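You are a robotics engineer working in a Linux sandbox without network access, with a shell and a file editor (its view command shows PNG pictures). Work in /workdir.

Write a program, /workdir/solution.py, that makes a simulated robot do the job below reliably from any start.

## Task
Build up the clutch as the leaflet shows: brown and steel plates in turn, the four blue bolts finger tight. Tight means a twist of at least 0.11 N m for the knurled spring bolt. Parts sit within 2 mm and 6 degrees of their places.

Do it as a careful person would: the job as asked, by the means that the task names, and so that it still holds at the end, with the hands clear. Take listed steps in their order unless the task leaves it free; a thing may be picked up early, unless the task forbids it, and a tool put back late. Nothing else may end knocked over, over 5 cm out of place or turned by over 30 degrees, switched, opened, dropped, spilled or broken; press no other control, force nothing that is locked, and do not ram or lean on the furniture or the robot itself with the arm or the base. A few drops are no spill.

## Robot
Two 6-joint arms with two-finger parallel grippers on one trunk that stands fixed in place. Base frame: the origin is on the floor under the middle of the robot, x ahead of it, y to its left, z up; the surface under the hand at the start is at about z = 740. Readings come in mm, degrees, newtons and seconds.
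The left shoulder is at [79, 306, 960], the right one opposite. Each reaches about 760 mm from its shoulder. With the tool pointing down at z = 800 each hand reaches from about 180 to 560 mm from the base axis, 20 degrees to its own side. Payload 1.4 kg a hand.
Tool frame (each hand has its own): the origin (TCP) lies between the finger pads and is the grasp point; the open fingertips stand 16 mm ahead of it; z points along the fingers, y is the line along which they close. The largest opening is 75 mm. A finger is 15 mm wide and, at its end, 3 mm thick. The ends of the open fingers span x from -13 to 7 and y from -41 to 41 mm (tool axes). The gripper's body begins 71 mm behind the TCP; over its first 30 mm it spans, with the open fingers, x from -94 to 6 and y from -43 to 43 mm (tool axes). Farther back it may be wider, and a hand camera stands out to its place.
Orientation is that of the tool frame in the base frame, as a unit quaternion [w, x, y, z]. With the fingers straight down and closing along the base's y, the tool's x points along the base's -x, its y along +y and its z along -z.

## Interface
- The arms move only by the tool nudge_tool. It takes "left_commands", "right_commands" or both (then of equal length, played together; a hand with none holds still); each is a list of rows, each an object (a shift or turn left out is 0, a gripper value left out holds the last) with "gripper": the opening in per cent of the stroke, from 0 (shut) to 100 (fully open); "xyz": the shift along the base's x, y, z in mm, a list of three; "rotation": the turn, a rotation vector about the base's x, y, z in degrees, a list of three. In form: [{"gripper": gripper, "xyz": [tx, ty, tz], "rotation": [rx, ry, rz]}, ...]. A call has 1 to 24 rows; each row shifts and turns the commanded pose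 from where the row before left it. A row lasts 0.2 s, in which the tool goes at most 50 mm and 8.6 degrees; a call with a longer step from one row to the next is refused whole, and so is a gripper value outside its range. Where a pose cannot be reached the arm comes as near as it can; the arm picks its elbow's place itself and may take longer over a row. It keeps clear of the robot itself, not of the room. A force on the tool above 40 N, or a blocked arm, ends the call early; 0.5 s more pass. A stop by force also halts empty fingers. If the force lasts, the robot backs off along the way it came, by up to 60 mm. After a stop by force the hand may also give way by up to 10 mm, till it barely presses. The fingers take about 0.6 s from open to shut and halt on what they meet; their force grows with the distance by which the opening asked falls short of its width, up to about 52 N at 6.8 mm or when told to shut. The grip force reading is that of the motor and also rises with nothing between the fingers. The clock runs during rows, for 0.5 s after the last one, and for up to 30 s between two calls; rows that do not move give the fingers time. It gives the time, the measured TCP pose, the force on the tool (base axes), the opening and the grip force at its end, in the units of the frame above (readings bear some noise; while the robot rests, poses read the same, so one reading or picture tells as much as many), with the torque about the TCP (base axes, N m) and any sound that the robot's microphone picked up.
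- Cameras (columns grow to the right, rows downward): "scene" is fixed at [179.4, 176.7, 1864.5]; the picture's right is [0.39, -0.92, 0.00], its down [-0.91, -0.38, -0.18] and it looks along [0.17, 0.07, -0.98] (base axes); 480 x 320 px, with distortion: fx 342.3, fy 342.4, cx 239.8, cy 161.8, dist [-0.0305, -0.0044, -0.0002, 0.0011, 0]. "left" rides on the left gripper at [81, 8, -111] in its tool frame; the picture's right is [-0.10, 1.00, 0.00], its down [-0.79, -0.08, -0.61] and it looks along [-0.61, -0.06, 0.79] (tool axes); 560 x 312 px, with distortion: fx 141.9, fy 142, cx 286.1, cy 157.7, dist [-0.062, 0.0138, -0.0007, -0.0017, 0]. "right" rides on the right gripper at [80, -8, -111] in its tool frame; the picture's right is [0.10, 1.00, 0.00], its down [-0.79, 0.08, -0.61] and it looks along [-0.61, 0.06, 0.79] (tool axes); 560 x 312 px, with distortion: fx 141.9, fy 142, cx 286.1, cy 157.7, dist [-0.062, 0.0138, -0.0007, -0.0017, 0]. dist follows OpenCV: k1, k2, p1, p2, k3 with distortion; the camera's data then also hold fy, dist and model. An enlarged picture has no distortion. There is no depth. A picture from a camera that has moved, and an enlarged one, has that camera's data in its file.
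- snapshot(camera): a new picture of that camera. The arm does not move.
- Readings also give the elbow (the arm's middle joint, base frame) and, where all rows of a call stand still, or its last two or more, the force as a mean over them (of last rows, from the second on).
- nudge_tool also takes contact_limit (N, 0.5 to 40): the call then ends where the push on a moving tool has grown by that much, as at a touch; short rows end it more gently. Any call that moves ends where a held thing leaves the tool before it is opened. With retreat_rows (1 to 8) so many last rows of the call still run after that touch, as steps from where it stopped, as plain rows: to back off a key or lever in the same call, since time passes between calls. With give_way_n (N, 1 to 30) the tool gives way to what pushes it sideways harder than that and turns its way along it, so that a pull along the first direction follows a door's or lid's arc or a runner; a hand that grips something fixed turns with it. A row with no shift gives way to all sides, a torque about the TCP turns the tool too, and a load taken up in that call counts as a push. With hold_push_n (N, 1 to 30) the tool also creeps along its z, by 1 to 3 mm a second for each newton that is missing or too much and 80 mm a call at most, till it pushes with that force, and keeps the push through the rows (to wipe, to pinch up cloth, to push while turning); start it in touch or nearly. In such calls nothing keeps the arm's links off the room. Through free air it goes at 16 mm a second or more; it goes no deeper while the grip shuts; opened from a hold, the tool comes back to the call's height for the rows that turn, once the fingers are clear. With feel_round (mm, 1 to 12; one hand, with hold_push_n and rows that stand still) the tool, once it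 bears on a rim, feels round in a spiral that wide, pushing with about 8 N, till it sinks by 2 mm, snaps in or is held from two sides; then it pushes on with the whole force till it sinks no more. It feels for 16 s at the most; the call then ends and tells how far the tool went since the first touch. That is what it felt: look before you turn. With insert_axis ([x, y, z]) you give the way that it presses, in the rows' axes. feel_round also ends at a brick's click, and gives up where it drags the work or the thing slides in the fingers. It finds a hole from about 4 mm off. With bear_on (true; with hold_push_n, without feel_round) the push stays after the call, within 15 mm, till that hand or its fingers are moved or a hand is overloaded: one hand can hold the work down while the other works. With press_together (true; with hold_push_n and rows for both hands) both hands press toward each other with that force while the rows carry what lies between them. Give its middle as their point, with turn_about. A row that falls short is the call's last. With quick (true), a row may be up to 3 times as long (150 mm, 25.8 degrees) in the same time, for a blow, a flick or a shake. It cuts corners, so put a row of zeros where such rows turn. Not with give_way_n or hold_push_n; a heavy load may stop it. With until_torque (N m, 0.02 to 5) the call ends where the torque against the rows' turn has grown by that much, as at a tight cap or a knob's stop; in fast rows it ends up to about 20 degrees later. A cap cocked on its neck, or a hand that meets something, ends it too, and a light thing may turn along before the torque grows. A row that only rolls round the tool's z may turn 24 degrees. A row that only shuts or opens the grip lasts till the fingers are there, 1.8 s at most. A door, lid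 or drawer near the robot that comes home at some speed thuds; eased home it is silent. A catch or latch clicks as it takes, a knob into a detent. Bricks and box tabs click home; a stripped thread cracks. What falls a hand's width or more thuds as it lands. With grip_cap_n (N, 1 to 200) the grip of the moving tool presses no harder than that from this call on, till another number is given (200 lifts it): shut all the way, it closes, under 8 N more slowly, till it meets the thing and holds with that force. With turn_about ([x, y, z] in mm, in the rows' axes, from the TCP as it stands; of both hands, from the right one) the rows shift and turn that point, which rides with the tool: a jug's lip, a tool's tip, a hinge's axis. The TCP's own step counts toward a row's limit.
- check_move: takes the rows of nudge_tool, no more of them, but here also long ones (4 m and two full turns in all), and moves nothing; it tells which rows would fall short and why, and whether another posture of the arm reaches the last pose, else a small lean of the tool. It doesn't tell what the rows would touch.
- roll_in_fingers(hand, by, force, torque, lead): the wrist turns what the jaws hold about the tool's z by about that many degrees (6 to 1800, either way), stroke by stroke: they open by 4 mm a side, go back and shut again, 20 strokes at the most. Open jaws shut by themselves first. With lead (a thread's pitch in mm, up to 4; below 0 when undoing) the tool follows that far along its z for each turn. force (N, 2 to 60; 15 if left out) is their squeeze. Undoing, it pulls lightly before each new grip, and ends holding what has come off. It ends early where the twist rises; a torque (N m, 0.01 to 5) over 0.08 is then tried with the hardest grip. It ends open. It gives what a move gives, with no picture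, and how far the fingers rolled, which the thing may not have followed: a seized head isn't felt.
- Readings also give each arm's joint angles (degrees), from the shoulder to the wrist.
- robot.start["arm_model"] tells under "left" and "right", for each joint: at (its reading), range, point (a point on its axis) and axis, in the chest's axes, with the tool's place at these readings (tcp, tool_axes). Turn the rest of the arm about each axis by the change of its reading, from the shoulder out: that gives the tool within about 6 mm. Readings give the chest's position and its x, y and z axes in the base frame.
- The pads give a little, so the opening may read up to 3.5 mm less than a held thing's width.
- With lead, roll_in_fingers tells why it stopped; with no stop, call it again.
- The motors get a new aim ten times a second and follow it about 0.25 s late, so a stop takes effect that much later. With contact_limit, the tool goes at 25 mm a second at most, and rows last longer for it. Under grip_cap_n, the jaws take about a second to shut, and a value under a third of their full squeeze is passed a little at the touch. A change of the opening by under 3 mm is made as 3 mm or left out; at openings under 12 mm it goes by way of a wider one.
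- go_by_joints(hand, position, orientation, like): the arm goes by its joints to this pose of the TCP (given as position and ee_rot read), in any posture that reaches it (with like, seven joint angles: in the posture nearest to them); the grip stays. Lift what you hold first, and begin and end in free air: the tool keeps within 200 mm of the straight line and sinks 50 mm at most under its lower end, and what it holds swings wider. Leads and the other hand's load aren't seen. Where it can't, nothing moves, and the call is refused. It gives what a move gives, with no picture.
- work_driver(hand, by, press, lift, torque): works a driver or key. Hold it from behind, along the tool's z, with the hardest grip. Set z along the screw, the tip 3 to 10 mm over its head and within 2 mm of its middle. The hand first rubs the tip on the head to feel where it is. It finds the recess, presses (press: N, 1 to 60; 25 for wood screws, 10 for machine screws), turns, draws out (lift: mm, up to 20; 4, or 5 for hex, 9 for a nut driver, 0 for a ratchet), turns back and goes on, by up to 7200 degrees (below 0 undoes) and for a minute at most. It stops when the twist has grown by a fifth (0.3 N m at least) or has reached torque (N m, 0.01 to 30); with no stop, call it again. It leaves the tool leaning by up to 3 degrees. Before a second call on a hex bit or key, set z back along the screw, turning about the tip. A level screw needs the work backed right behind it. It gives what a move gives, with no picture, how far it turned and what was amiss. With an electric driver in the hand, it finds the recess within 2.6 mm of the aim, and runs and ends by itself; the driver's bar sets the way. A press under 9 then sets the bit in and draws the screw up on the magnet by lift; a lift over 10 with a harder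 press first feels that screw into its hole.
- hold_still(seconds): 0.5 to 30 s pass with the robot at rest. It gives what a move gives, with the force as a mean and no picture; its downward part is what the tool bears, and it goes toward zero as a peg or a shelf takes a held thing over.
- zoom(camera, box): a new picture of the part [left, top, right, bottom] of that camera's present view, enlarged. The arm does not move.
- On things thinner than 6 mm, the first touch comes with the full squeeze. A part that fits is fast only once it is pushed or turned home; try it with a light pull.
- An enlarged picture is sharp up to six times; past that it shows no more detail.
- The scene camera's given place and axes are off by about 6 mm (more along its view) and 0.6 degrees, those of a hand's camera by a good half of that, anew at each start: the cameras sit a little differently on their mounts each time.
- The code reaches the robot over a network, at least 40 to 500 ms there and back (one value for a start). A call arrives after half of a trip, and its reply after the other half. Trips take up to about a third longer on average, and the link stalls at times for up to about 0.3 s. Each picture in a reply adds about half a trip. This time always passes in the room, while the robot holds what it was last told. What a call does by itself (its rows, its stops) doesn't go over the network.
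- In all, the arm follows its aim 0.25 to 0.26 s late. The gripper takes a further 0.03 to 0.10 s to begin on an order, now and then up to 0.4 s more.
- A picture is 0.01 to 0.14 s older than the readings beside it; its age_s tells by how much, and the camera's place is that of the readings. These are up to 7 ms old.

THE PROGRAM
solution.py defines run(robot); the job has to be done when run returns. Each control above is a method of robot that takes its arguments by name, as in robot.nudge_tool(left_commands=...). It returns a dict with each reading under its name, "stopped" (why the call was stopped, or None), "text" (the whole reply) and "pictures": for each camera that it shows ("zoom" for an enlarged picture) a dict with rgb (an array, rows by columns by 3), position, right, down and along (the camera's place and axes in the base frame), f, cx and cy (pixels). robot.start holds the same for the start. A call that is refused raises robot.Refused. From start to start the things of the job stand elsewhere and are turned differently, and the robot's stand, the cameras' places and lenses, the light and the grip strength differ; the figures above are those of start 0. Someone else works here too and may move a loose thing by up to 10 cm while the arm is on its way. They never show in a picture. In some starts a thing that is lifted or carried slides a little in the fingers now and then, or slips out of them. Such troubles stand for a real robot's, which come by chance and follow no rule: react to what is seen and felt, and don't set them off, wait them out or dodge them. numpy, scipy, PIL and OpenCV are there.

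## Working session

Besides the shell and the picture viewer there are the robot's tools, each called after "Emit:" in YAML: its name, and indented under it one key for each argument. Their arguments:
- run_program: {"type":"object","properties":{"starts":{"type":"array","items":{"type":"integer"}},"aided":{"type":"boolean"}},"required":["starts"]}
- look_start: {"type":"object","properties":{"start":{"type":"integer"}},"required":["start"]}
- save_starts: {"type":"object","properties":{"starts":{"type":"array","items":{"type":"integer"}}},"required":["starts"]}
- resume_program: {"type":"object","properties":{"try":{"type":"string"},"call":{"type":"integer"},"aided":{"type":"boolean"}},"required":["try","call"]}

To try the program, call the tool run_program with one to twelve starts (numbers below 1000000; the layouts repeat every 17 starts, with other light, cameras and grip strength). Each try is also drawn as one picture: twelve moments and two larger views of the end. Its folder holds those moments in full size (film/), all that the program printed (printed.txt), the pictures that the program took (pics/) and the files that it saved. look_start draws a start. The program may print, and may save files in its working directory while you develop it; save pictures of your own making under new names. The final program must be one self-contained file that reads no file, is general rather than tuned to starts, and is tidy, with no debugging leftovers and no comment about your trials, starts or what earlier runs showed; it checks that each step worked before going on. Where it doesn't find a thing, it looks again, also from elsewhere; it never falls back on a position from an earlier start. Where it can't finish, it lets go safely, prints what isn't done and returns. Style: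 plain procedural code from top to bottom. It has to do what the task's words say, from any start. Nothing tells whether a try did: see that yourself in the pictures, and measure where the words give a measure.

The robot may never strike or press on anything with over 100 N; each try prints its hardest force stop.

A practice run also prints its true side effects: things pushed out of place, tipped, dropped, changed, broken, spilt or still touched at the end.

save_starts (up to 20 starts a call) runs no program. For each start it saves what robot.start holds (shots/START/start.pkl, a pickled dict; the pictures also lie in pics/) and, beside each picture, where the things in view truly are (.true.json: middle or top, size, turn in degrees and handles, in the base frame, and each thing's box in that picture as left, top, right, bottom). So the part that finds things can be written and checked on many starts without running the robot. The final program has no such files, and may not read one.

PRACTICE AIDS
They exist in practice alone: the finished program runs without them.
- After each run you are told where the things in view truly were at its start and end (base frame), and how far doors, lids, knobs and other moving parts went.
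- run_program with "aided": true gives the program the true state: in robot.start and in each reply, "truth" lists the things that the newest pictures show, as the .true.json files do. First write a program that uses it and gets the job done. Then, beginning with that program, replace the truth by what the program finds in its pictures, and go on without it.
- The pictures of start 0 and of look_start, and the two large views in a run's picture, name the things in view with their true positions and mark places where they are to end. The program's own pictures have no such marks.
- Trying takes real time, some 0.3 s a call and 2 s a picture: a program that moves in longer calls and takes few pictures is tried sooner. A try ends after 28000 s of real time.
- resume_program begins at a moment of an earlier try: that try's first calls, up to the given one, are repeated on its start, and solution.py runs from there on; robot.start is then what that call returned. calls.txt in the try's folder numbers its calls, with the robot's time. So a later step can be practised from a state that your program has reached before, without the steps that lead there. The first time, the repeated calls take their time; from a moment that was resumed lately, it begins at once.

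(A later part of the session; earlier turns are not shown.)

```bash
cd /workdir && sed -n 1,290p src/h_handle.py
```

```text
# ---------------------------------------------------------------- choosing a grip
# A site is where a part is taken or set: the part's pose there, the things round it, and how wide the fingers open.
# A target is the place where a part first meets its guide or its ground, the landmark to steer by, and how far to go on.

BLADE = np.c_[[FINGER_FRONT] * 2 + FINGER_BACK[::-1], np.zeros(7), [FINGER_DEPTHS[0], FINGER_END] + FINGER_DEPTHS[::-1]]
FINGERTIPS = {"tip": 0.0, "touch": 3.5, "offset": 0.0}
BODY_FACE = np.array([-44.0, 0.0, -71.0])
BODY_RADIUS = 50.0
BODY_RIM = np.array([BODY_FACE + polar(BODY_RADIUS, a, z) for a in range(0, 360, 30) for z in (0, -30)])
CAMERA_BODY = np.array([89.0, 0.0, -122.0])
CAMERA_LENS = np.array([81.0, 0.0, -111.0])
TRUNK_FRONT = 195.0
OUT_OF_REACH = 500.0
EASY_REACH = 635.0
FLOOR_LEANS = range(-35, 50, 7)
LANE = (0, 55, 105)


def grasp_pose(part, heading, lean, side=1):
    """The tool's pose in the part's frame, with the middle of the pads' level chord on the part."""
    R = tool_rotation(heading, lean)
    outward, height = (BLADE @ R.T @ np.c_[polar(1, heading), [0, 0, 1]]).T
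    lowest = height.argmin()
    level = height[lowest] + part["touch"] - part["tip"]
    middle = (np.interp(level, height[lowest::-1], outward[lowest::-1]) + np.interp(level, height[lowest:], outward[lowest:])) / 2
    return frame(polar(side * part["offset"], heading + 90) - polar(middle, heading, height[lowest] - part["tip"]), R)


def fingertips(T, opening):
    """The corners of the fingers' ends."""
    return apply(T, [[x, side * (opening / 2 + 2), FINGER_END] for x in BLADE[1:3, 0] for side in (1, -1)])


def solid_points(T, solids):
    """Points on a thing's tubes."""
    points = [polar(outer, a, z) + [*centre, 0] for centre, _, outer, low, high in solids
              for a in np.arange(0, 360, max(5, 170 / outer)) for z in np.arange(high, low, -6)]
    return apply(T, np.reshape(points, (-1, 3)))


def site_at(bot, hand, place, opening, things=(), **more):
    """The site at a place.  In the way are the basket, the green tray's rim and empty sockets, and the given things."""
    shift = bot["shift"][hand]
    solids = [(T, KINDS[name]["solids"]) for name, T in things]
    solids += [(flat(*T[:2, 3], TABLE), [((0, 0), 0, 8.5, 6, SOCKET_TOPS[name])]) for name, T in bot["vacated"] if name in SOCKET_TOPS]
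    points = [solid_points(T, tubes) for T, tubes in solids if 8 < apart(T, place) < 190]
    points += [apply(T, tray_outline(67, 107, 12, 12, ANY, np.zeros(3))[:, :3]) for T in bot["places"]["green tray"]]
    points = np.vstack(points + [solid_points(locate(bot, "basket"), bot["solids"] + KINDS["basket"]["solids"][:1])])
    return {"pose": shift @ place, "back": inv(shift), "opening": opening, "rails": False, "floor": 0.0, "screens": [], "failed": [], "hover": [],
            "obstacles": apply(shift, points[np.linalg.norm(points - place[:3, 3], axis=1) < 190]), **more}


def source_site(bot, hand, part, place, things):
    """Plates lie on rails that run away from the robot, so the fingers have to close across them."""
    shift = bot["shift"][hand]
    return site_at(bot, hand, place, part["width"] + part["gap"], things, rails=part["offset"] > 0 and tilt_of(place) < 8,
                   floor=lowest_of(part, place) if part["fallen"] else 0.0, marks=part_outline(part, shift @ place, 2),
                   screens=[(shift @ T, KINDS[name]["solids"]) for name, T in things if 8 < apart(T, place) < 130 and name in SMALL_PARTS],
                   failed=[shift @ T for T in bot["failed grips"] if apart(T, place) < part["radius"] + 25],
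                   hover=[T for T in [bot["pose"][hand]] if apart(T, shift @ place) < part["offset"] + 35])


def target_site(bot, hand, part, target):
    site = site_at(bot, hand, target["place"] @ flat(0, 0, -max(0, target["need"]) - target["extra"]), part["width"] + 3, rails=target["rails"])
    return {**site, "obstacles": np.zeros((0, 3))} if part["offset"] else site


def sink_of(site, T):
    """How far the open fingers reach under the floor on which a fallen part lies."""
    return site["floor"] - fingertips(site["back"] @ T, site["opening"])[:, 2].min()


def reach_cost(hand, T):
    """How awkward a tool pose is, counting the lift from it."""
    if abs(wrap(heading_of(T) - bearing_of(T[:3, 3], shoulder(hand)))) > 95:
        return np.inf
    margin = min(joint_margin(hand, T), joint_margin(hand, raised(T, max(30.0, CARRY_HEIGHT + 25 - T[2, 3]))))
    if margin < 0:
        return np.inf
    q = inverse(hand, T)
    front = min(apply(T, CAMERA_BODY)[0], apply(T, BODY_RIM)[:, 0].min() + 5)
    return 0.5 * abs(q[5]) + abs(q[4] - 90) + 10 * max(0.0, TRUNK_FRONT - front) + 4 * max(0.0, 70 - q[2]) + 100 * max(0.0, 4 - margin)


def site_cost(hand, T, site):
    """How awkward a tool pose is at a site, with how near the hand and its camera come to other things."""
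    cost, placed_tool = reach_cost(hand, T), site["back"] @ T
    if cost > OUT_OF_REACH:
        return np.inf
    sink = max(0.0, sink_of(site, T))
    if sink > 8 or min(apply(placed_tool, CAMERA_BODY)[2] - 18, apply(placed_tool, BODY_RIM)[:, 2].min()) + sink < TABLE + 17:
        return np.inf
    points = apply(inv(T), site["obstacles"])
    body = np.maximum(np.hypot(*(points - BODY_FACE)[:, :2].T) - BODY_RADIUS, points[:, 2] - BODY_FACE[2])
    clearance = np.minimum(np.linalg.norm(points - CAMERA_BODY, axis=1) - 18, body - 3).min(initial=99)
    points = points[in_fingers(points, site["opening"], 5)]
    cost += sum(more for margin, more in ((0.5, 150), (2, 40), (3.5, 20), (5, 10)) if clearance < margin or in_fingers(points, site["opening"], margin).any())
    cost += sum(120 * behind_solids(apply(inv(pose), site["marks"]), apply(inv(pose) @ T, CAMERA_LENS), solids).mean() for pose, solids in site["screens"])
    cost += sum(110 * np.exp(-apart(failed, T) / 60 - angle_between(failed, T) / 45) for failed in site["failed"])
    cost += sum(np.clip(0.5 * angle_between(hover, T) - 7, 0, 30) for hover in site["hover"])
    cost += 6 * max(0.0, TABLE + 12 - fingertips(placed_tool, 0)[:, 2].min() - sink) * (site["floor"] > 0)
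    return cost + 15 * sink + 8 * site["rails"] * max(0.0, abs(wrap(heading_of(placed_tool), 180)) - 25)


def turn_costs(hand, site, grasp, step):
    return {turn: site_cost(hand, site["pose"] @ flat(0, 0, 0, turn) @ grasp, site) for turn in range(0, 360, step)}


def plan_grasp(bot, hand, part, place, things, target):
    """The easiest grip with which the hand can take the part at its place and set it at the target, or None."""
    first, step = part["headings"]
    ends = [place] + [place @ frame((0, 0, part["top"]), rot(0, 180))] * (part["name"] in REVERSIBLE and tilt_of(place) > 60)
    sources, goal, plans = [source_site(bot, hand, part, end, things) for end in ends], target_site(bot, hand, part, target), []
    for lean, side in [(lean, side) for lean in range(8, 57, 4) for side in ((1, -1) if part["offset"] else (1,))]:
        grasp = grasp_pose(part, first, lean, side)
        setting = turn_costs(hand, goal, grasp, step)
        for k, source in enumerate(sources) if min(setting.values()) < OUT_OF_REACH else ():
            for turn, cost in turn_costs(hand, source, grasp, step).items():
                cost += min(setting[other % 360] for other in range(turn, turn + 360, part["period"] or step))
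                plans.append((cost + lean, lean, side, first + turn, k))
    cost, lean, side, heading, k = min(plans, default=[np.inf] * 5)
    if cost > OUT_OF_REACH + 150 * part["fallen"]:
        return None
    return {"cost": cost, "hand": hand, "part": part, "site": sources[k], "target": target, "grasp": grasp_pose(part, heading, lean, side),
            "pivot": polar(side * part["offset"], heading + 90, part["touch"])}


def basket_target(bot, part, spot):
    return {"place": locate(bot, "basket") @ flat(*spot, part["mouth"]), "landmark": "basket", "need": part["need"], "extra": part["extra"],
            "tolerance": part["tolerance"], "rails": False, "guided": True}


def landmark_for(bot, place):
    """The basket or the green tray, whichever stands nearer to a place."""
    return min([name for name in ("basket", "green tray") if bot["places"][name]], key=lambda name: apart(bot["places"][name][0], place))


def noted_parts(bot):
    return [(name, T) for name in KINDS if "width" in KINDS[name] for T in bot["places"][name]]


def free_places(bot, names):
    """Where parts of these kinds were taken away and nothing stands now, by kinds and the nearest first."""
    return [T for name in names for other, T in sorted(bot["vacated"], key=lambda entry: distance_from(BUILDER, entry[1]))
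            if other == name and all(apart(T, taken) > KINDS[name]["radius"] + 12 for _, taken in noted_parts(bot))]


def stands_for(bot, part, names):
    """Targets for setting a part down upright.  The pressure plate is narrower underneath than the rails are long."""
    places = [flat(*T[:3, 3]) @ (flat(-20, 0, 0, 45) if part["name"] == "pressure plate" else np.eye(4)) for T in free_places(bot, names)]
    return [{"place": T, "landmark": landmark_for(bot, T), "need": -5.0, "extra": 3.5, "tolerance": 3.5, "rails": part["offset"] > 0,
             "guided": False} for T in places]


def clearings(bot):
    """Places with a bare floor: the lane between the brown plates' rails, and where pusher and springs stood."""
    rails = [T[:2, 3] for name, T in bot["vacated"] if name == "brown plate"]
    lane = [flat(*(np.min(rails, axis=0) + np.max(rails, axis=0)) / 2 - [nearer, 0], TABLE + 4) for nearer in LANE if len(rails) > 3]
    return lane + [flat(*T[:2, 3], TABLE + 4) for T in free_places(bot, ["pusher", "spring"])[:3]]


def floor_costs(bot, hand):
    """How awkward it is to touch the floor, by clearing, heading and lean.  Only the lane is roomy."""
    sites = [site_at(bot, hand, place, 36.0, noted_parts(bot)) for place in clearings(bot)]
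    costs = {(k, heading, lean): site_cost(hand, site["pose"] @ grasp_pose(FINGERTIPS, heading, lean), site) + 60 * (k >= len(LANE)) + 5 * k
             for k, site in enumerate(sites) for heading in range(0, 360, 15) for lean in FLOOR_LEANS}
    return {key: cost for key, cost in costs.items() if cost < OUT_OF_REACH}


def plan_laying(part, axis, costs, builder_costs):
    """Where and how to lay down a part whose axis points this way in the hand, so that the builder can take it again for the
    basket: the pusher upright, the others on their sides.  Gives (cost, clearing, heading, lean)."""
    options, on_side = [(np.inf, 0, 0, 0)], part["name"] in REVERSIBLE + ["bolt"]
    for lean in FLOOR_LEANS:
        pointing = tool_rotation(0, lean) @ axis
        tilt, turn = np.degrees(np.arccos(np.clip(pointing[2], -1, 1))), 15 * round(bearing_of(pointing) / 15)
        for (k, heading, _), cost in [entry for entry in costs.items() if entry[0][2] == lean]:
            ends = [(k, (heading + turn + end) % 360, FLOOR_LEANS[0]) for end in (0, 180 * (part["name"] in REVERSIBLE))]
            onward = min(builder_costs.get(key, 400.0) for key in ends) if on_side else 0.0
            options.append((cost + onward + 6 * abs(tilt - 90 * on_side), k, heading, lean))
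    return min(options)


def plan_turning(bot, hand, part, place, things):
    """The easiest grip, across it or by its ends, with which the hand can take a fallen small part to a clearing, or None."""
    costs, builder_costs = floor_costs(bot, hand), floor_costs(bot, BUILDER)
    along, tilt, plans = bearing_of(place[:3, 2]), tilt_of(place), []
    grips = [(part, [along, along + 180] if 15 < tilt < 165 else range(0, 360, 15))]
    if abs(tilt - 90) < 12 and part["name"] != "pusher":
        ends = {"width": part["top"] - part["low"], "touch": (part["top"] + part["low"]) / 2, "squeeze": 15}
        grips.append(({**part, **ends}, [along + 90, along - 90]))
    for gripped, headings in grips:
        site, point = source_site(bot, hand, gripped, place, things), apply(place, [0, 0, gripped["touch"]])
        depth = {"tip": -np.clip(point[2] - site["floor"], 1.0, part["radius"] + 1), "touch": 0.0, "offset": 0.0}
        for lean, heading in [(lean, heading) for lean in FLOOR_LEANS for heading in headings]:
            grasp = inv(place) @ frame(point) @ grasp_pose(depth, heading, lean)
            cost = site_cost(hand, site["pose"] @ grasp, site) + 2 * max(0, 7 - lean) + 0.5 * lean + 40 * (gripped is not part)
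            if cost < OUT_OF_REACH:
                plans.append({"cost": cost + plan_laying(part, grasp[2, :3], costs, builder_costs)[0], "hand": hand, "part": gripped,
                              "site": site, "target": None, "grasp": grasp, "pivot": np.array([0, 0, gripped["touch"]])})
    return min([plan for plan in plans if plan["cost"] < np.inf], key=lambda plan: plan["cost"], default=None)


def choose_route(bot, part, place, things, target, far):
    """Which hand takes the part, with which grip and where to: the builder to the basket if that is easy, else either hand to
    a nearer place.  A small part that has tipped over goes to a clearing first, where there is room to take it from the side."""
    nearer = EASY_REACH if part["fallen"] else distance_from(BUILDER, place) - 30
    best, any_stand = [[stand for stand in stands_for(bot, part, names) if distance_from(BUILDER, stand["place"]) < nearer]
                       for names in (part["stands"][:1], part["stands"])]
    routes = [(HELPER, stand) for stand in best[:2] if far] + [(BUILDER, target)] + [(hand, stand) for stand in any_stand[:4] for hand in SIDE]
    turnings = [(hand, None) for hand in SIDE if part["fallen"] and part["name"] in SMALL_PARTS]
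    cramped = tilt_of(place) > 70 and all(apart(place, clearing) > 40 for clearing in clearings(bot))
    for choices in (turnings * cramped + routes, turnings):
        plans = []
        for hand, goal in choices:
            plan = plan_grasp(bot, hand, part, place, things, goal) if goal else plan_turning(bot, hand, part, place, things)
            plans += [(site_cost(hand, plan["site"]["pose"] @ plan["grasp"], plan["site"]), plan)] if plan else []
            if plans and plans[-1][0] < OUT_OF_REACH / 2:
                break
        if plans:
            strain, plan = min(plans, key=lambda entry: entry[0])
            say('plan', plan['hand'], part['name'], plan['target'] and plan['target']['place'][:3, 3].round(), 'w', plan['part']['width'], 'head', round(heading_of(plan['site']['pose'] @ plan['grasp'])), 'lean', round(180 - tilt_of(plan['site']['pose'] @ plan['grasp'])), round(180 - tilt_of(plan['grasp'])), 'cost', round(strain), round(plan['cost']))
            return plan
    rule_out(bot, part, place)
    raise RuntimeError(f"the {part['name']} is out of reach")


# ---------------------------------------------------------------- steering by pictures
# A sighting is the tool's goal as the newest picture shows it, the way up from there, and the point of the tool that counts.

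def miss_of(bot, hand, seen):
    """How far the hand is from a sighted goal: sideways (a vector), above it, and turned."""
    here = bot["pose"][hand]
    miss = apply(here, seen["point"]) - apply(seen["goal"], seen["point"])
    above = float(miss @ seen["up"])
    return miss - above * seen["up"], above, angle_between(here, seen["goal"])


def way_again(bot, hand, seen, height, clear):
    """Legs that rise to `clear` over the goal and come down to `height` over it.  Small misses are partly chance,
    so they are only partly made up for."""
    here, up = bot["pose"][hand], seen["up"]
    aside, above, turn = miss_of(bot, hand, seen)
    R = seen["goal"][:3, :3] if turn > 1.2 else here[:3, :3]
    point = apply(here, seen["point"])
    for miss in (aside, (above - height) * up):
        point = point - miss * np.clip(0.4 + np.linalg.norm(miss) / 6, 0.55, 1.0)
    legs = [(raised(here, clear - above, up), 12)] if clear - above > 2 else []
    return legs + way_down(hand, frame(point - R @ seen["point"], R), max(clear - height, 13.0), up)


def steer(bot, hand, sight, height, clear, tolerance, heights, angle=2.0, ground=0.0):
    """Comes down again and again till a picture shows the hand at `height` over the goal, or resting on something
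    within `ground` over that.  Gives that sighting."""
    pressed, blocked = 0.0, 0
    for attempt in range(12):
        seen = sight()
        aside, above, turn = miss_of(bot, hand, seen)
        say('   steer', height, 'aside', rot(2, -heading_of(seen['goal'])) @ aside, 'above', above, 'turn', turn, 'pressed', pressed)
        slack = 1 + 0.15 * max(0, attempt - 3)
        down = heights[0] * slack < above - height < max(heights[1] * slack, ground * (pressed > 0))
        if down and np.linalg.norm(aside) < tolerance * slack and turn < angle * slack:
            return seen
        if pressed > 6 and not down and above - height < 14:
            raise RuntimeError("the hand comes down on something")
        far = np.linalg.norm(aside) > 6 or turn > 5
        legs = way_again(bot, hand, seen, max(height, clear) if far else above if down and pressed else height, clear)
        move(bot, hand, legs)
        short = (bot["pose"][hand] - legs[-1][0])[:3, 3] @ seen["up"]
        pressed = pressed + min(short, 4.0) if short > 1.5 else pressed * (down and short > -1.5)
        blocked += fell_short(bot)
        if blocked > 2:
            raise RuntimeError("the hand can't get to its goal")
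    raise RuntimeError("the hand doesn't settle at its goal")


# ---------------------------------------------------------------- picking

def part_outline(part, pose, extra=0.0):
    return outline(pose, part["radius"] + extra, part["low"] - extra / 2, part["top"] + extra / 2)


def play_in_fingers(part, pose, pivot):
    """Information matrix of a gripped part's pose: it mostly pivots between the pads or slides along its axis."""
    pads = inv(pose) @ frame(apply(pose, pivot))
    moves = np.array([log6(pads @ exp6(0.01 * unit) @ inv(pads)) / 0.01 for unit in np.eye(6)]).T
    loose = part["loose"]
    spread = moves @ np.diag(np.array([loose, 0.3, loose, 3 * loose, part["pitch"], 3 * loose]) ** 2) @ moves.T
```

```bash
cd /workdir && sed -n 290,560p src/h_handle.py; cat src/ha_seat.py
```

```text
    spread = moves @ np.diag(np.array([loose, 0.3, loose, 3 * loose, part["pitch"], 3 * loose]) ** 2) @ moves.T
    return np.linalg.inv(spread + np.diag([0, 0, 0.7 ** 2, 0, 0, 2.0 ** 2]))


def check_held(bot, hand, view=None):
    """Finds how the held part sits in the fingers.  Once that is known, it takes a clearly better fit to believe in a jump."""
    held, tool = bot["held"][hand], bot["pose"][hand]
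    shape, guess = held["part"]["bare"], tool @ held["pose"]
    view = view or look(bot, hand, part_outline(held["part"], guess, 5))
    view = {**view, "hidden": covering(bot, hand, with_held=False)}
    starts = [(guess, (3,)), (guess, (9, 6))] + [(T, (9, 6)) for _, T in shifted_poses(view, visible(view, shape, guess), guess, 25)]
    fits = [refit(view, shape, T, held["play"], tool @ held["taken"], reaches) for T, reaches in starts]
    jumps = [np.linalg.norm((T - guess)[:3, 3]) > 1.2 or tilt_of(inv(guess) @ T) > 2 for T, _ in fits]
    pose, share = fits[np.argmax([share - 0.12 * (jump and held["seen"]) for (_, share), jump in zip(fits, jumps)])]
    draw(view, shape, pose, share, held["part"]["name"])
    if share > held["part"]["sure"] - 0.32:
        held["pose"], held["seen"] = inv(tool) @ pose, True
    say('   held', share, log6(inv(held['taken']) @ held['pose']), bot['opening'][hand])


def look_round(bot, hand, part, place):
    """From over a place: the part as it lies there, its place, the things round it, and whether it is seen to lie level."""
    name, small = part["name"], part["name"] in SMALL_PARTS
    landmark = landmark_for(bot, place) if part["fallen"] else "green tray" if small else None
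    level = bool(landmark and see_landmark(bot, hand, landmark, 30))
    view = look(bot, hand, part_outline(part, bot["shift"][hand] @ place, 50 if small else 40))
    spots, back, things = spots_round(middle_of(part, place), 56 if small else 48), inv(bot["shift"][hand]), []
    if part["fallen"]:
        found = find_fallen(bot, hand, view, name, spots)
        found = [entry[1:] for entry in sorted(found, key=lambda entry: -entry[0] - 0.25 * same_attitude(name, entry[2], place))]
    else:
        things = [(other, back @ T) for other, T in find(bot, hand, view, SMALL_PARTS if small else [name], spots, name)]
        found = sorted([(part, T) for other, T in things if other == name], key=lambda entry: apart(entry[1], place))
    if not found:
        rule_out(bot, part, place)
        raise RuntimeError(f"the {name} is not where it was seen")
    part, seen = found[0]
    say('found', name, log6(inv(place) @ seen), tilt_of(seen), len(things), level)
    taken = [T for _, T in things] + [place] * (not part["fallen"])
    things += [(other, T) for other, T in noted_parts(bot) if other in SMALL_PARTS and all(apart(T, known) > 14 for known in taken)]
    return part, seen, [(other, T) for other, T in things if T is not seen], level and tilt_of(seen) < (7 if part["fallen"] else 2.5)


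def grip(bot, plan, things, level):
    """From over the part: comes down round it, grips it and lifts it."""
    hand, part, site, planned = plan["hand"], plan["part"], plan["site"], plan["site"]["pose"]
    shift, pose, grasp = inv(site["back"]), planned, plan["grasp"]
    things = [(name, shift @ T) for name, T in things]
    along_axis = tilt_of(site["back"] @ pose) < 50 and plan["target"] is not None
    up = pose[:3, 2] if along_axis else shift[:3, 2]
    to_floor = part["fallen"] and (part["top"] < 5 or sink_of(site, pose @ grasp) > -2.5)
    press = (part["press"] + min(len(site["failed"]), 3)) * to_floor
    if to_floor:
        grasp = inv(pose) @ raised(pose @ grasp, sink_of(site, pose @ grasp) * (part["top"] > 5) - press, up)
    clear = (part_outline(part, pose) @ up).max() - (fingertips(pose @ grasp, 0) @ up).min() + 5
    tumbled = part.get("tilt", 0) > 0
    level, slide = level or "tilt" in part, 5.0 if not tumbled else 0.5 if part["name"] == "push rod" else 2.0
    upright = shift[:3, 2] if level else pose[:3, 2]
    tilt = (0.15 if part["name"] == "bolt" else 0.6) if level else 4.0 if part["fallen"] else 1.5
    bot["failed grips"].append(site["back"] @ pose @ grasp)
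    move(bot, hand, way_down(hand, raised(pose @ grasp, clear + 3, up), 13))

    def sight():
        nonlocal pose
        expected = with_tilt(pose, upright, part.get("tilt", 0))
        for radius in (7, 21):
            view = {**look(bot, hand, part_outline(part, pose, radius)), "hidden": covering(bot, hand, others=things)}
            seen, share = search(view, part["shape"], pose, resting(expected, slide, tilt, 3), radius, (0,), 0.9, expected, not tumbled)
            draw(view, part["shape"], seen, share, part["name"])
            say('   part', share, log6(inv(expected) @ seen))
            if share > 0.4 - 0.07 * tumbled:
                pose = seen
                spin = 0.0 if part["period"] else yaw_of(inv(planned) @ pose)
                return {"goal": pose @ flat(0, 0, 0, -spin) @ grasp, "up": pose[:3, 2] if along_axis else up, "point": [0, 0, FINGER_END]}
        raise RuntimeError(f"the {part['name']} is lost from sight")

    ground = 3 + 1.5 * press + part["radius"] * (to_floor and tumbled)
    seen = steer(bot, hand, sight, 0.0, clear, 1.6 + 0.8 * part["fallen"], (-1.5, 1.2), 2.0 + 2 * part["fallen"], ground)
    taken, pivot = inv(bot["pose"][hand]) @ pose, plan["pivot"]
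    if play(bot, hand, [grip_row(0)], grip_cap_n=part["squeeze"]):
        send(bot, hand, [grip_row(0)])
    say('grip', bot['opening'][hand], bot['reply'][hand + '_finger_force'], log6(plan['grasp'] @ taken))
    if not -5 < bot["opening"][hand] - part["width"] < 2:
        send(bot, hand, [grip_row(part["width"] + part["gap"])])
        raise RuntimeError(f"the fingers missed the {part['name']}")
    bot["failed grips"].pop()
    taken = frame([0, -apply(taken, pivot)[1], 0]) @ taken
    bot["held"][hand] = {"part": part, "pose": taken, "taken": taken, "play": play_in_fingers(part, taken, pivot), "seen": False,
                         "for basket": bool(plan["target"]) and plan["target"]["guided"], "origin": bot["pose"][hand], "ways tried": 0}
    return seen["up"]


def pick(bot, part, place, target):
    """Takes the part at a place, by the route that suits what a close look shows.  Gives that plan."""
    name, noted, far = part["name"], place, distance_from(BUILDER, place) > EASY_REACH + 65 * (part["name"] == "brown plate")
    things, level, hand = [entry for entry in noted_parts(bot) if entry[0] in SMALL_PARTS], False, None
    for side in SIDE if name in SMALL_PARTS else ():
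        bot["shift"][side] = bot["last shift"].get((side, landmark_for(bot, place)), bot["shift"][side])
    for turn in range(5):
        plan = choose_route(bot, part, place, things, target, far)
        goal = plan["site"]["pose"] @ plan["grasp"]
        hover = raised(goal, part_outline(part, plan["site"]["pose"])[:, 2].max() - fingertips(goal, 0)[:, 2].min() + 45)
        opening = plan["part"]["width"] + part["gap"]
        if plan["hand"] == hand and (turn > 1 or angle_between(bot["pose"][hand], hover) < 15):
            break
        hand = plan["hand"]
        park(bot, OTHER[hand])
        travel(bot, hand, hover, opening)
        part, place, things, level = look_round(bot, hand, part, place)
    else:
        raise RuntimeError(f"neither hand gets at the {name}")
    if apart(bot["pose"][hand], hover) > 12 or abs(bot["opening"][hand] - opening) > 3 or angle_between(bot["pose"][hand], hover) > 25:
        travel(bot, hand, hover, opening)
    up = grip(bot, plan, things, level)
    bot["loose"] = None
    if not part["fallen"]:
        forget(bot, name, place)
        origin = flat(*(place if level else noted)[:2, 3], TABLE + part["rest"])
        bot["vacated"] += [(name, origin)] * all(apart(origin, T) > part["radius"] + 10 for _, T in bot["vacated"])
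    lift(bot, hand, 40, up)
    return plan


# ---------------------------------------------------------------- setting parts down

def see_target(bot, hand, target, radius=7):
    held = bot["held"][hand]
    near = apart(bot["places"][target["landmark"]][0], target["place"]) < 60
    more = part_outline(held["part"], bot["pose"][hand] @ held["pose"], 3) if near else np.zeros((0, 3))
    for landmark, wider in [(target["landmark"], 0), (target["landmark"], 35)] + [("basket", 40)] * (target["landmark"] != "basket"):
        view = see_landmark(bot, hand, landmark, radius + wider, more)
        if view:
            target["landmark"] = landmark
            return view if near else None
    raise RuntimeError(f"the {target['landmark']} is lost from sight")


def aim_at(bot, hand, target, offset=0.0):
    """The sighting that has the held part at the target, `offset` farther from the hand."""
    held, place = bot["held"][hand], bot["shift"][hand] @ target["place"]
    slant = max(0.0, tilt_of(inv(held["taken"]) @ held["pose"]) - held["part"]["slant"])
    goal = place @ flat(0, 0, 0, held["turn"]) @ inv(with_tilt(held["pose"], held["taken"][:3, 2], slant))
    return {"goal": frame(polar(offset, heading_of(goal))) @ goal, "up": place[:3, 2], "point": apply(held["pose"], [0, 0, held["part"]["low"]])}


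def lower_in(bot, hand, target):
    """Lowers the held part step by step from where it hovers.  Tells whether it went in, and where the hand was last sent."""
    seen, need = aim_at(bot, hand, target), target["need"]
    sent, aimed = bot["pose"][hand], miss_of(bot, hand, seen)[1]
    step = aimed + np.clip(need + 3, 0, 2.5)
    while True:
        lower = raised(sent, -step, seen["up"])
        move(bot, hand, [(lower, 2.5)], origin=sent)
        sent, aimed = lower, aimed - step
        see_target(bot, hand, target)
        aside, above, turn = miss_of(bot, hand, aim_at(bot, hand, target))
        say('   lower', aimed, 'aside', rot(2, -heading_of(seen['goal'])) @ aside, 'above', above, 'turn', turn, bot['reply'][hand + '_wrist_force'])
        if above < -need or above - aimed > (3.5 if above > -1 else 5.5):
            return above < -need, sent
        step = np.clip(need + aimed + 1, 3, max(3, 3 - aimed))


def bring(bot, hand, target):
    """Brings the held part into its guide.  A picture tells distance worst, so new tries go a little nearer or farther.
    Gives where the hand was last sent."""
    held = bot["held"][hand]
    part = held["part"]
    bot["shift"][hand] = bot["last shift"].get((hand, target["landmark"]), bot["shift"][hand])
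    costs = turn_costs(hand, target_site(bot, hand, part, target), inv(held["pose"]), part["period"] or 5)
    held["turn"] = min(costs, key=costs.get)
    if costs[held["turn"]] == np.inf:
        raise RuntimeError(f"the {part['name']} can't be set as it is held")
    over = max(0, TABLE + POST_TOP - target["place"][2, 3] - part["low"]) + 25
    say('bring', hand, held['part']['name'], held['turn'], costs[held['turn']], inverse(hand, aim_at(bot, hand, target)['goal']))
    travel(bot, hand, raised(aim_at(bot, hand, target)["goal"], over))
    see_target(bot, hand, target, 30)
    check_held(bot, hand)
    goal = aim_at(bot, hand, target)["goal"]
    move(bot, hand, [(raised(goal, over - 5), 12)] + way_down(hand, raised(goal, 12), 13))
    for offset in (-0.2, -0.9, 0.8, 1.6, -1.7, 0.0, 2.5, -2.7, 3.8, -4.0):
        def sight():
            check_held(bot, hand, see_target(bot, hand, target))
            return aim_at(bot, hand, target, offset)

        seen = steer(bot, hand, sight, 3.5, 12.0, target["tolerance"], (-2.5, 2.5), 1.5)
        again = way_again(bot, hand, seen, 3.5, 12.0)
        entered, sent = lower_in(bot, hand, target)
        if entered:
            return sent
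        move(bot, hand, again, origin=sent)
    raise RuntimeError(f"the {held['part']['name']} doesn't go in")


def set_part(bot, hand, target):
    """Sets the held part at the target, lets go and lifts the hand off it."""
    part = bot["held"][hand]["part"]
    sent = bring(bot, hand, target)
    up = bot["shift"][hand][:3, 2]
    if target["extra"]:
        lower = raised(sent, -target["extra"], up)
        move(bot, hand, [(lower, 2.5)], origin=sent)
        sent = lower
    lose_hold(bot, hand)
    send(bot, hand, [grip_row(part["width"] + 3), STILL])
    lift(bot, hand, 55, up, sent)


def set_down(bot, hand, stand):
    name = bot["held"][hand]["part"]["name"]
    set_part(bot, hand, stand)
    note(bot, name, stand["place"])
    bot["loose"] = None


def touch_down(bot, hand):
    """Lowers the hand till the held part or the fingers rest on something, and lets go."""
    width, sent = bot["held"][hand]["part"]["width"], bot["pose"][hand]
    for _ in range(16):
        lower = raised(sent, -4)
        move(bot, hand, [(lower, 2)], origin=sent)
        sent = lower
        say('   sink', (bot["pose"][hand] - sent)[:3, 3], bot['reply'][hand + '_wrist_force'])
        if (bot["pose"][hand] - sent)[2, 3] > 4.5:
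            break
    lose_hold(bot, hand)
    send(bot, hand, [grip_row(width + 8), STILL])
    lift(bot, hand, 60, origin=sent)


def lay_down(bot, hand):
    """Lays the held part down in a clearing."""
    held = bot["held"][hand]
    cost, k, heading, lean = plan_laying(held["part"], held["pose"][:3, 2], floor_costs(bot, hand), floor_costs(bot, BUILDER))
    if cost == np.inf:
        raise RuntimeError(f"there is no room to lay the {held['part']['name']} down")
    place = clearings(bot)[k] @ grasp_pose(FINGERTIPS, heading, lean)
    lowest = min(lowest_of(held["part"], place @ held["pose"]), TABLE + 4)
    say('lay', hand, cost, k, place[:3, 3], heading, lean, tilt_of(place @ held['pose']), lowest - TABLE)
    travel(bot, hand, bot["shift"][hand] @ raised(place, TABLE + 64 - lowest))
    see_landmark(bot, hand, landmark_for(bot, place), 45)
    move(bot, hand, way_down(hand, bot["shift"][hand] @ raised(place, TABLE + 30 - lowest), 20))
    touch_down(bot, hand)


def put_back(bot, hand):
    """Takes the held part back to where it was gripped."""
    origin = bot["held"][hand]["origin"]
    travel(bot, hand, raised(origin, 45))
    move(bot, hand, way_down(hand, raised(origin, 16), 20))
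    touch_down(bot, hand)


def put_away(bot, hand):
    """Sets what the hand holds down where it can be taken again, each time in another way."""
    held, part = bot["held"][hand], bot["held"][hand]["part"]
    stands = [stand for stand in stands_for(bot, part, part["stands"])
              if min(turn_costs(hand, target_site(bot, hand, part, stand), inv(held["pose"]), part["period"] or 5).values()) < OUT_OF_REACH]
    ways = [partial(set_down, stand=stand) for stand in stands[:2]] + [lay_down, put_back]
    held["ways tried"] += 1
    park(bot, OTHER[hand])
    ways[(held["ways tried"] - 1) % len(ways)](bot, hand)


# ---------------------------------------------------------------- checking that a part sits

def tipped(direction, angle):
    """A turn that raises the side toward `direction`."""
    return exp6(np.r_[0, 0, 0, polar(angle, direction - 90)])


def see_seat(bot, name, spot, height):
    """A picture of the basket from the builder's hand, and the part's seat in it."""
    part, basket = KINDS[name], locate(bot, "basket")
    view = see_basket(bot, 12, outline(bot["shift"][BUILDER] @ basket, 40, height, height + part["top"] + 12))
    return view, bot["shift"][BUILDER] @ basket @ flat(*spot, height)


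def sits(view, name, seat, doubt):
    """Whether the picture shows the part level on its seat, with this much less of its outline than a sure find."""
    part = KINDS[name]
    fits = [refit(view, part["bare"], seat @ flat(0, 0, 0, yaw), (0.7, 0.7, 1, 1, 1, 2), first=(5, 4)) for yaw in ((0,) if part["period"] else part["yaws"])]
    pose, share = max(fits, key=lambda fit: fit[1])
    off = inv(seat) @ pose
    draw(view, part["bare"], pose, share, name)
    say('SEAT', name, share, log6(off))
    return share > part["sure"] - doubt and abs(off[2, 3]) < 1.7 and tilt_of(off) < 2.5 and right_metal(view, part, pose)


def hang_of(view, name, seat):
    """The pose, in its seat's frame, of a part that hangs on its guide; None if the picture shows no such part."""
    part = KINDS[name]
    room = max(8.0, part["mouth"] + 2 - (seat[2, 3] - TABLE))
    steepest = 12 if part["radius"] > 30 else 36 if part["top"] < 5 else 9
    guesses = [seat @ flat(0, 0, lift) @ tipped(direction, angle) for lift in np.linspace(2, room, int(room / 5) + 2)
               for angle in np.linspace(0, steepest, 4) for direction in range(0, 360 if angle else 1, 45)]
    found = [pair for T in guesses for pair in shifted_poses(view, visible(view, part["bare"], T), T, 12, 1)]
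    fits = [refit(view, part["bare"], T, (2, 2, 4, 5, 5, 3), first=(9, 6, 5)) for _, T in sorted(found, key=lambda pair: -pair[0])[:12]]
    pose, share = max(fits, key=lambda fit: fit[1], default=(seat, 0.0))
    draw(view, part["bare"], pose, share, name)
    say('HANG', name, share, log6(inv(seat) @ pose))
    return inv(seat) @ pose if share > part["sure"] - 0.15 and right_metal(view, part, pose) else None


def press_home(bot, name, spot, height, hang):
    """Presses with the shut fingertips on the high side of a part that hangs."""
    part, hand = KINDS[name], BUILDER
    seat = locate(bot, "basket") @ flat(*spot, height)
    high = bearing_of(-hang[:3, 2])
    tips = {"tip": 0.0, "touch": 0.05, "offset": 0.0}
    _, inner, outer, _, top = max(part["solids"], key=lambda solid: solid[2])
    radius = 0.0 if outer < 5 else max(outer - 7, (inner + outer) / 2 + 0.5, 0.8 * outer)
    options = []
    for aside in range(-180, 180, 15):
        point = apply(hang, hang[:3, :3].T @ polar(radius, high + aside) + [0, 0, top])
        site = site_at(bot, hand, seat @ flat(*point[:2], max(top, point[2] - 8)), 0.0)
        lower = radius * np.sin(np.radians(tilt_of(hang))) * (1 - np.cos(np.radians(aside)))
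        for lean in range(8, 53, 8) if lower < 0.3 * radius * np.sin(np.radians(tilt_of(hang))) + 0.5 else ():
            options += [(cost + lean + 40 * lower, lean, turn, tuple(point)) for turn, cost in turn_costs(hand, site, grasp_pose(tips, 0, lean), 15).items()]
    cost, lean, turn, point = min(options)
    say('tamp', cost, lean, turn, np.array(point), high, tilt_of(hang))
    if cost > OUT_OF_REACH:
        raise RuntimeError(f"the {name} hangs out of reach")
    touch = seat @ frame(point) @ grasp_pose(tips, turn, lean)
    over = max(12.0, POST_TOP + 4 - height - point[2])
    travel(bot, hand, raised(bot["shift"][hand] @ touch, over + 15), 0)

    def sight():
        see_seat(bot, name, spot, height)
        return {"goal": bot["shift"][hand] @ touch, "up": bot["shift"][hand][:3, 2], "point": [FINGER_FRONT, 0, FINGER_END]}

    seen = steer(bot, hand, sight, 4.0, over, 1.4, (-2.5, 2.5))
    sent, depth = bot["pose"][hand], -miss_of(bot, hand, seen)[1]
    while depth < min(point[2] - top + 5, 20) and (bot["pose"][hand] - sent)[2, 3] < 7:
        lower = raised(sent, -4, seen["up"])
        move(bot, hand, [(lower, 2)], origin=sent)
        sent, depth = lower, depth + 4
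        say('   press', depth, (bot["pose"][hand] - sent)[:3, 3], bot['reply'][hand + '_wrist_force'])
    lift(bot, hand, 60, seen["up"], sent)


def settle(bot, name, spot, height):
    """Sees to it that the part that was let go sits.  Tells whether it does."""
    for attempt in range(5):
        view, seat = see_seat(bot, name, spot, height)
        if sits(view, name, seat, 0.12 + 0.02 * attempt):
            return True
        hang = hang_of(view, name, seat)
        if hang is None or (abs(hang[2, 3]) < 1.7 and tilt_of(hang) < 2.5):
            watch_from(bot, BUILDER, seat[:2, 3] + [(0, 0), (0, 90), (0, -90)][attempt % 3], 60)
        elif KINDS[name]["period"] and abs(wrap(yaw_of(hang), KINDS[name]["period"])) > 4 and hang[2, 3] > 6:
            break
        else:
            press_home(bot, name, spot, height, hang)
    return False
```

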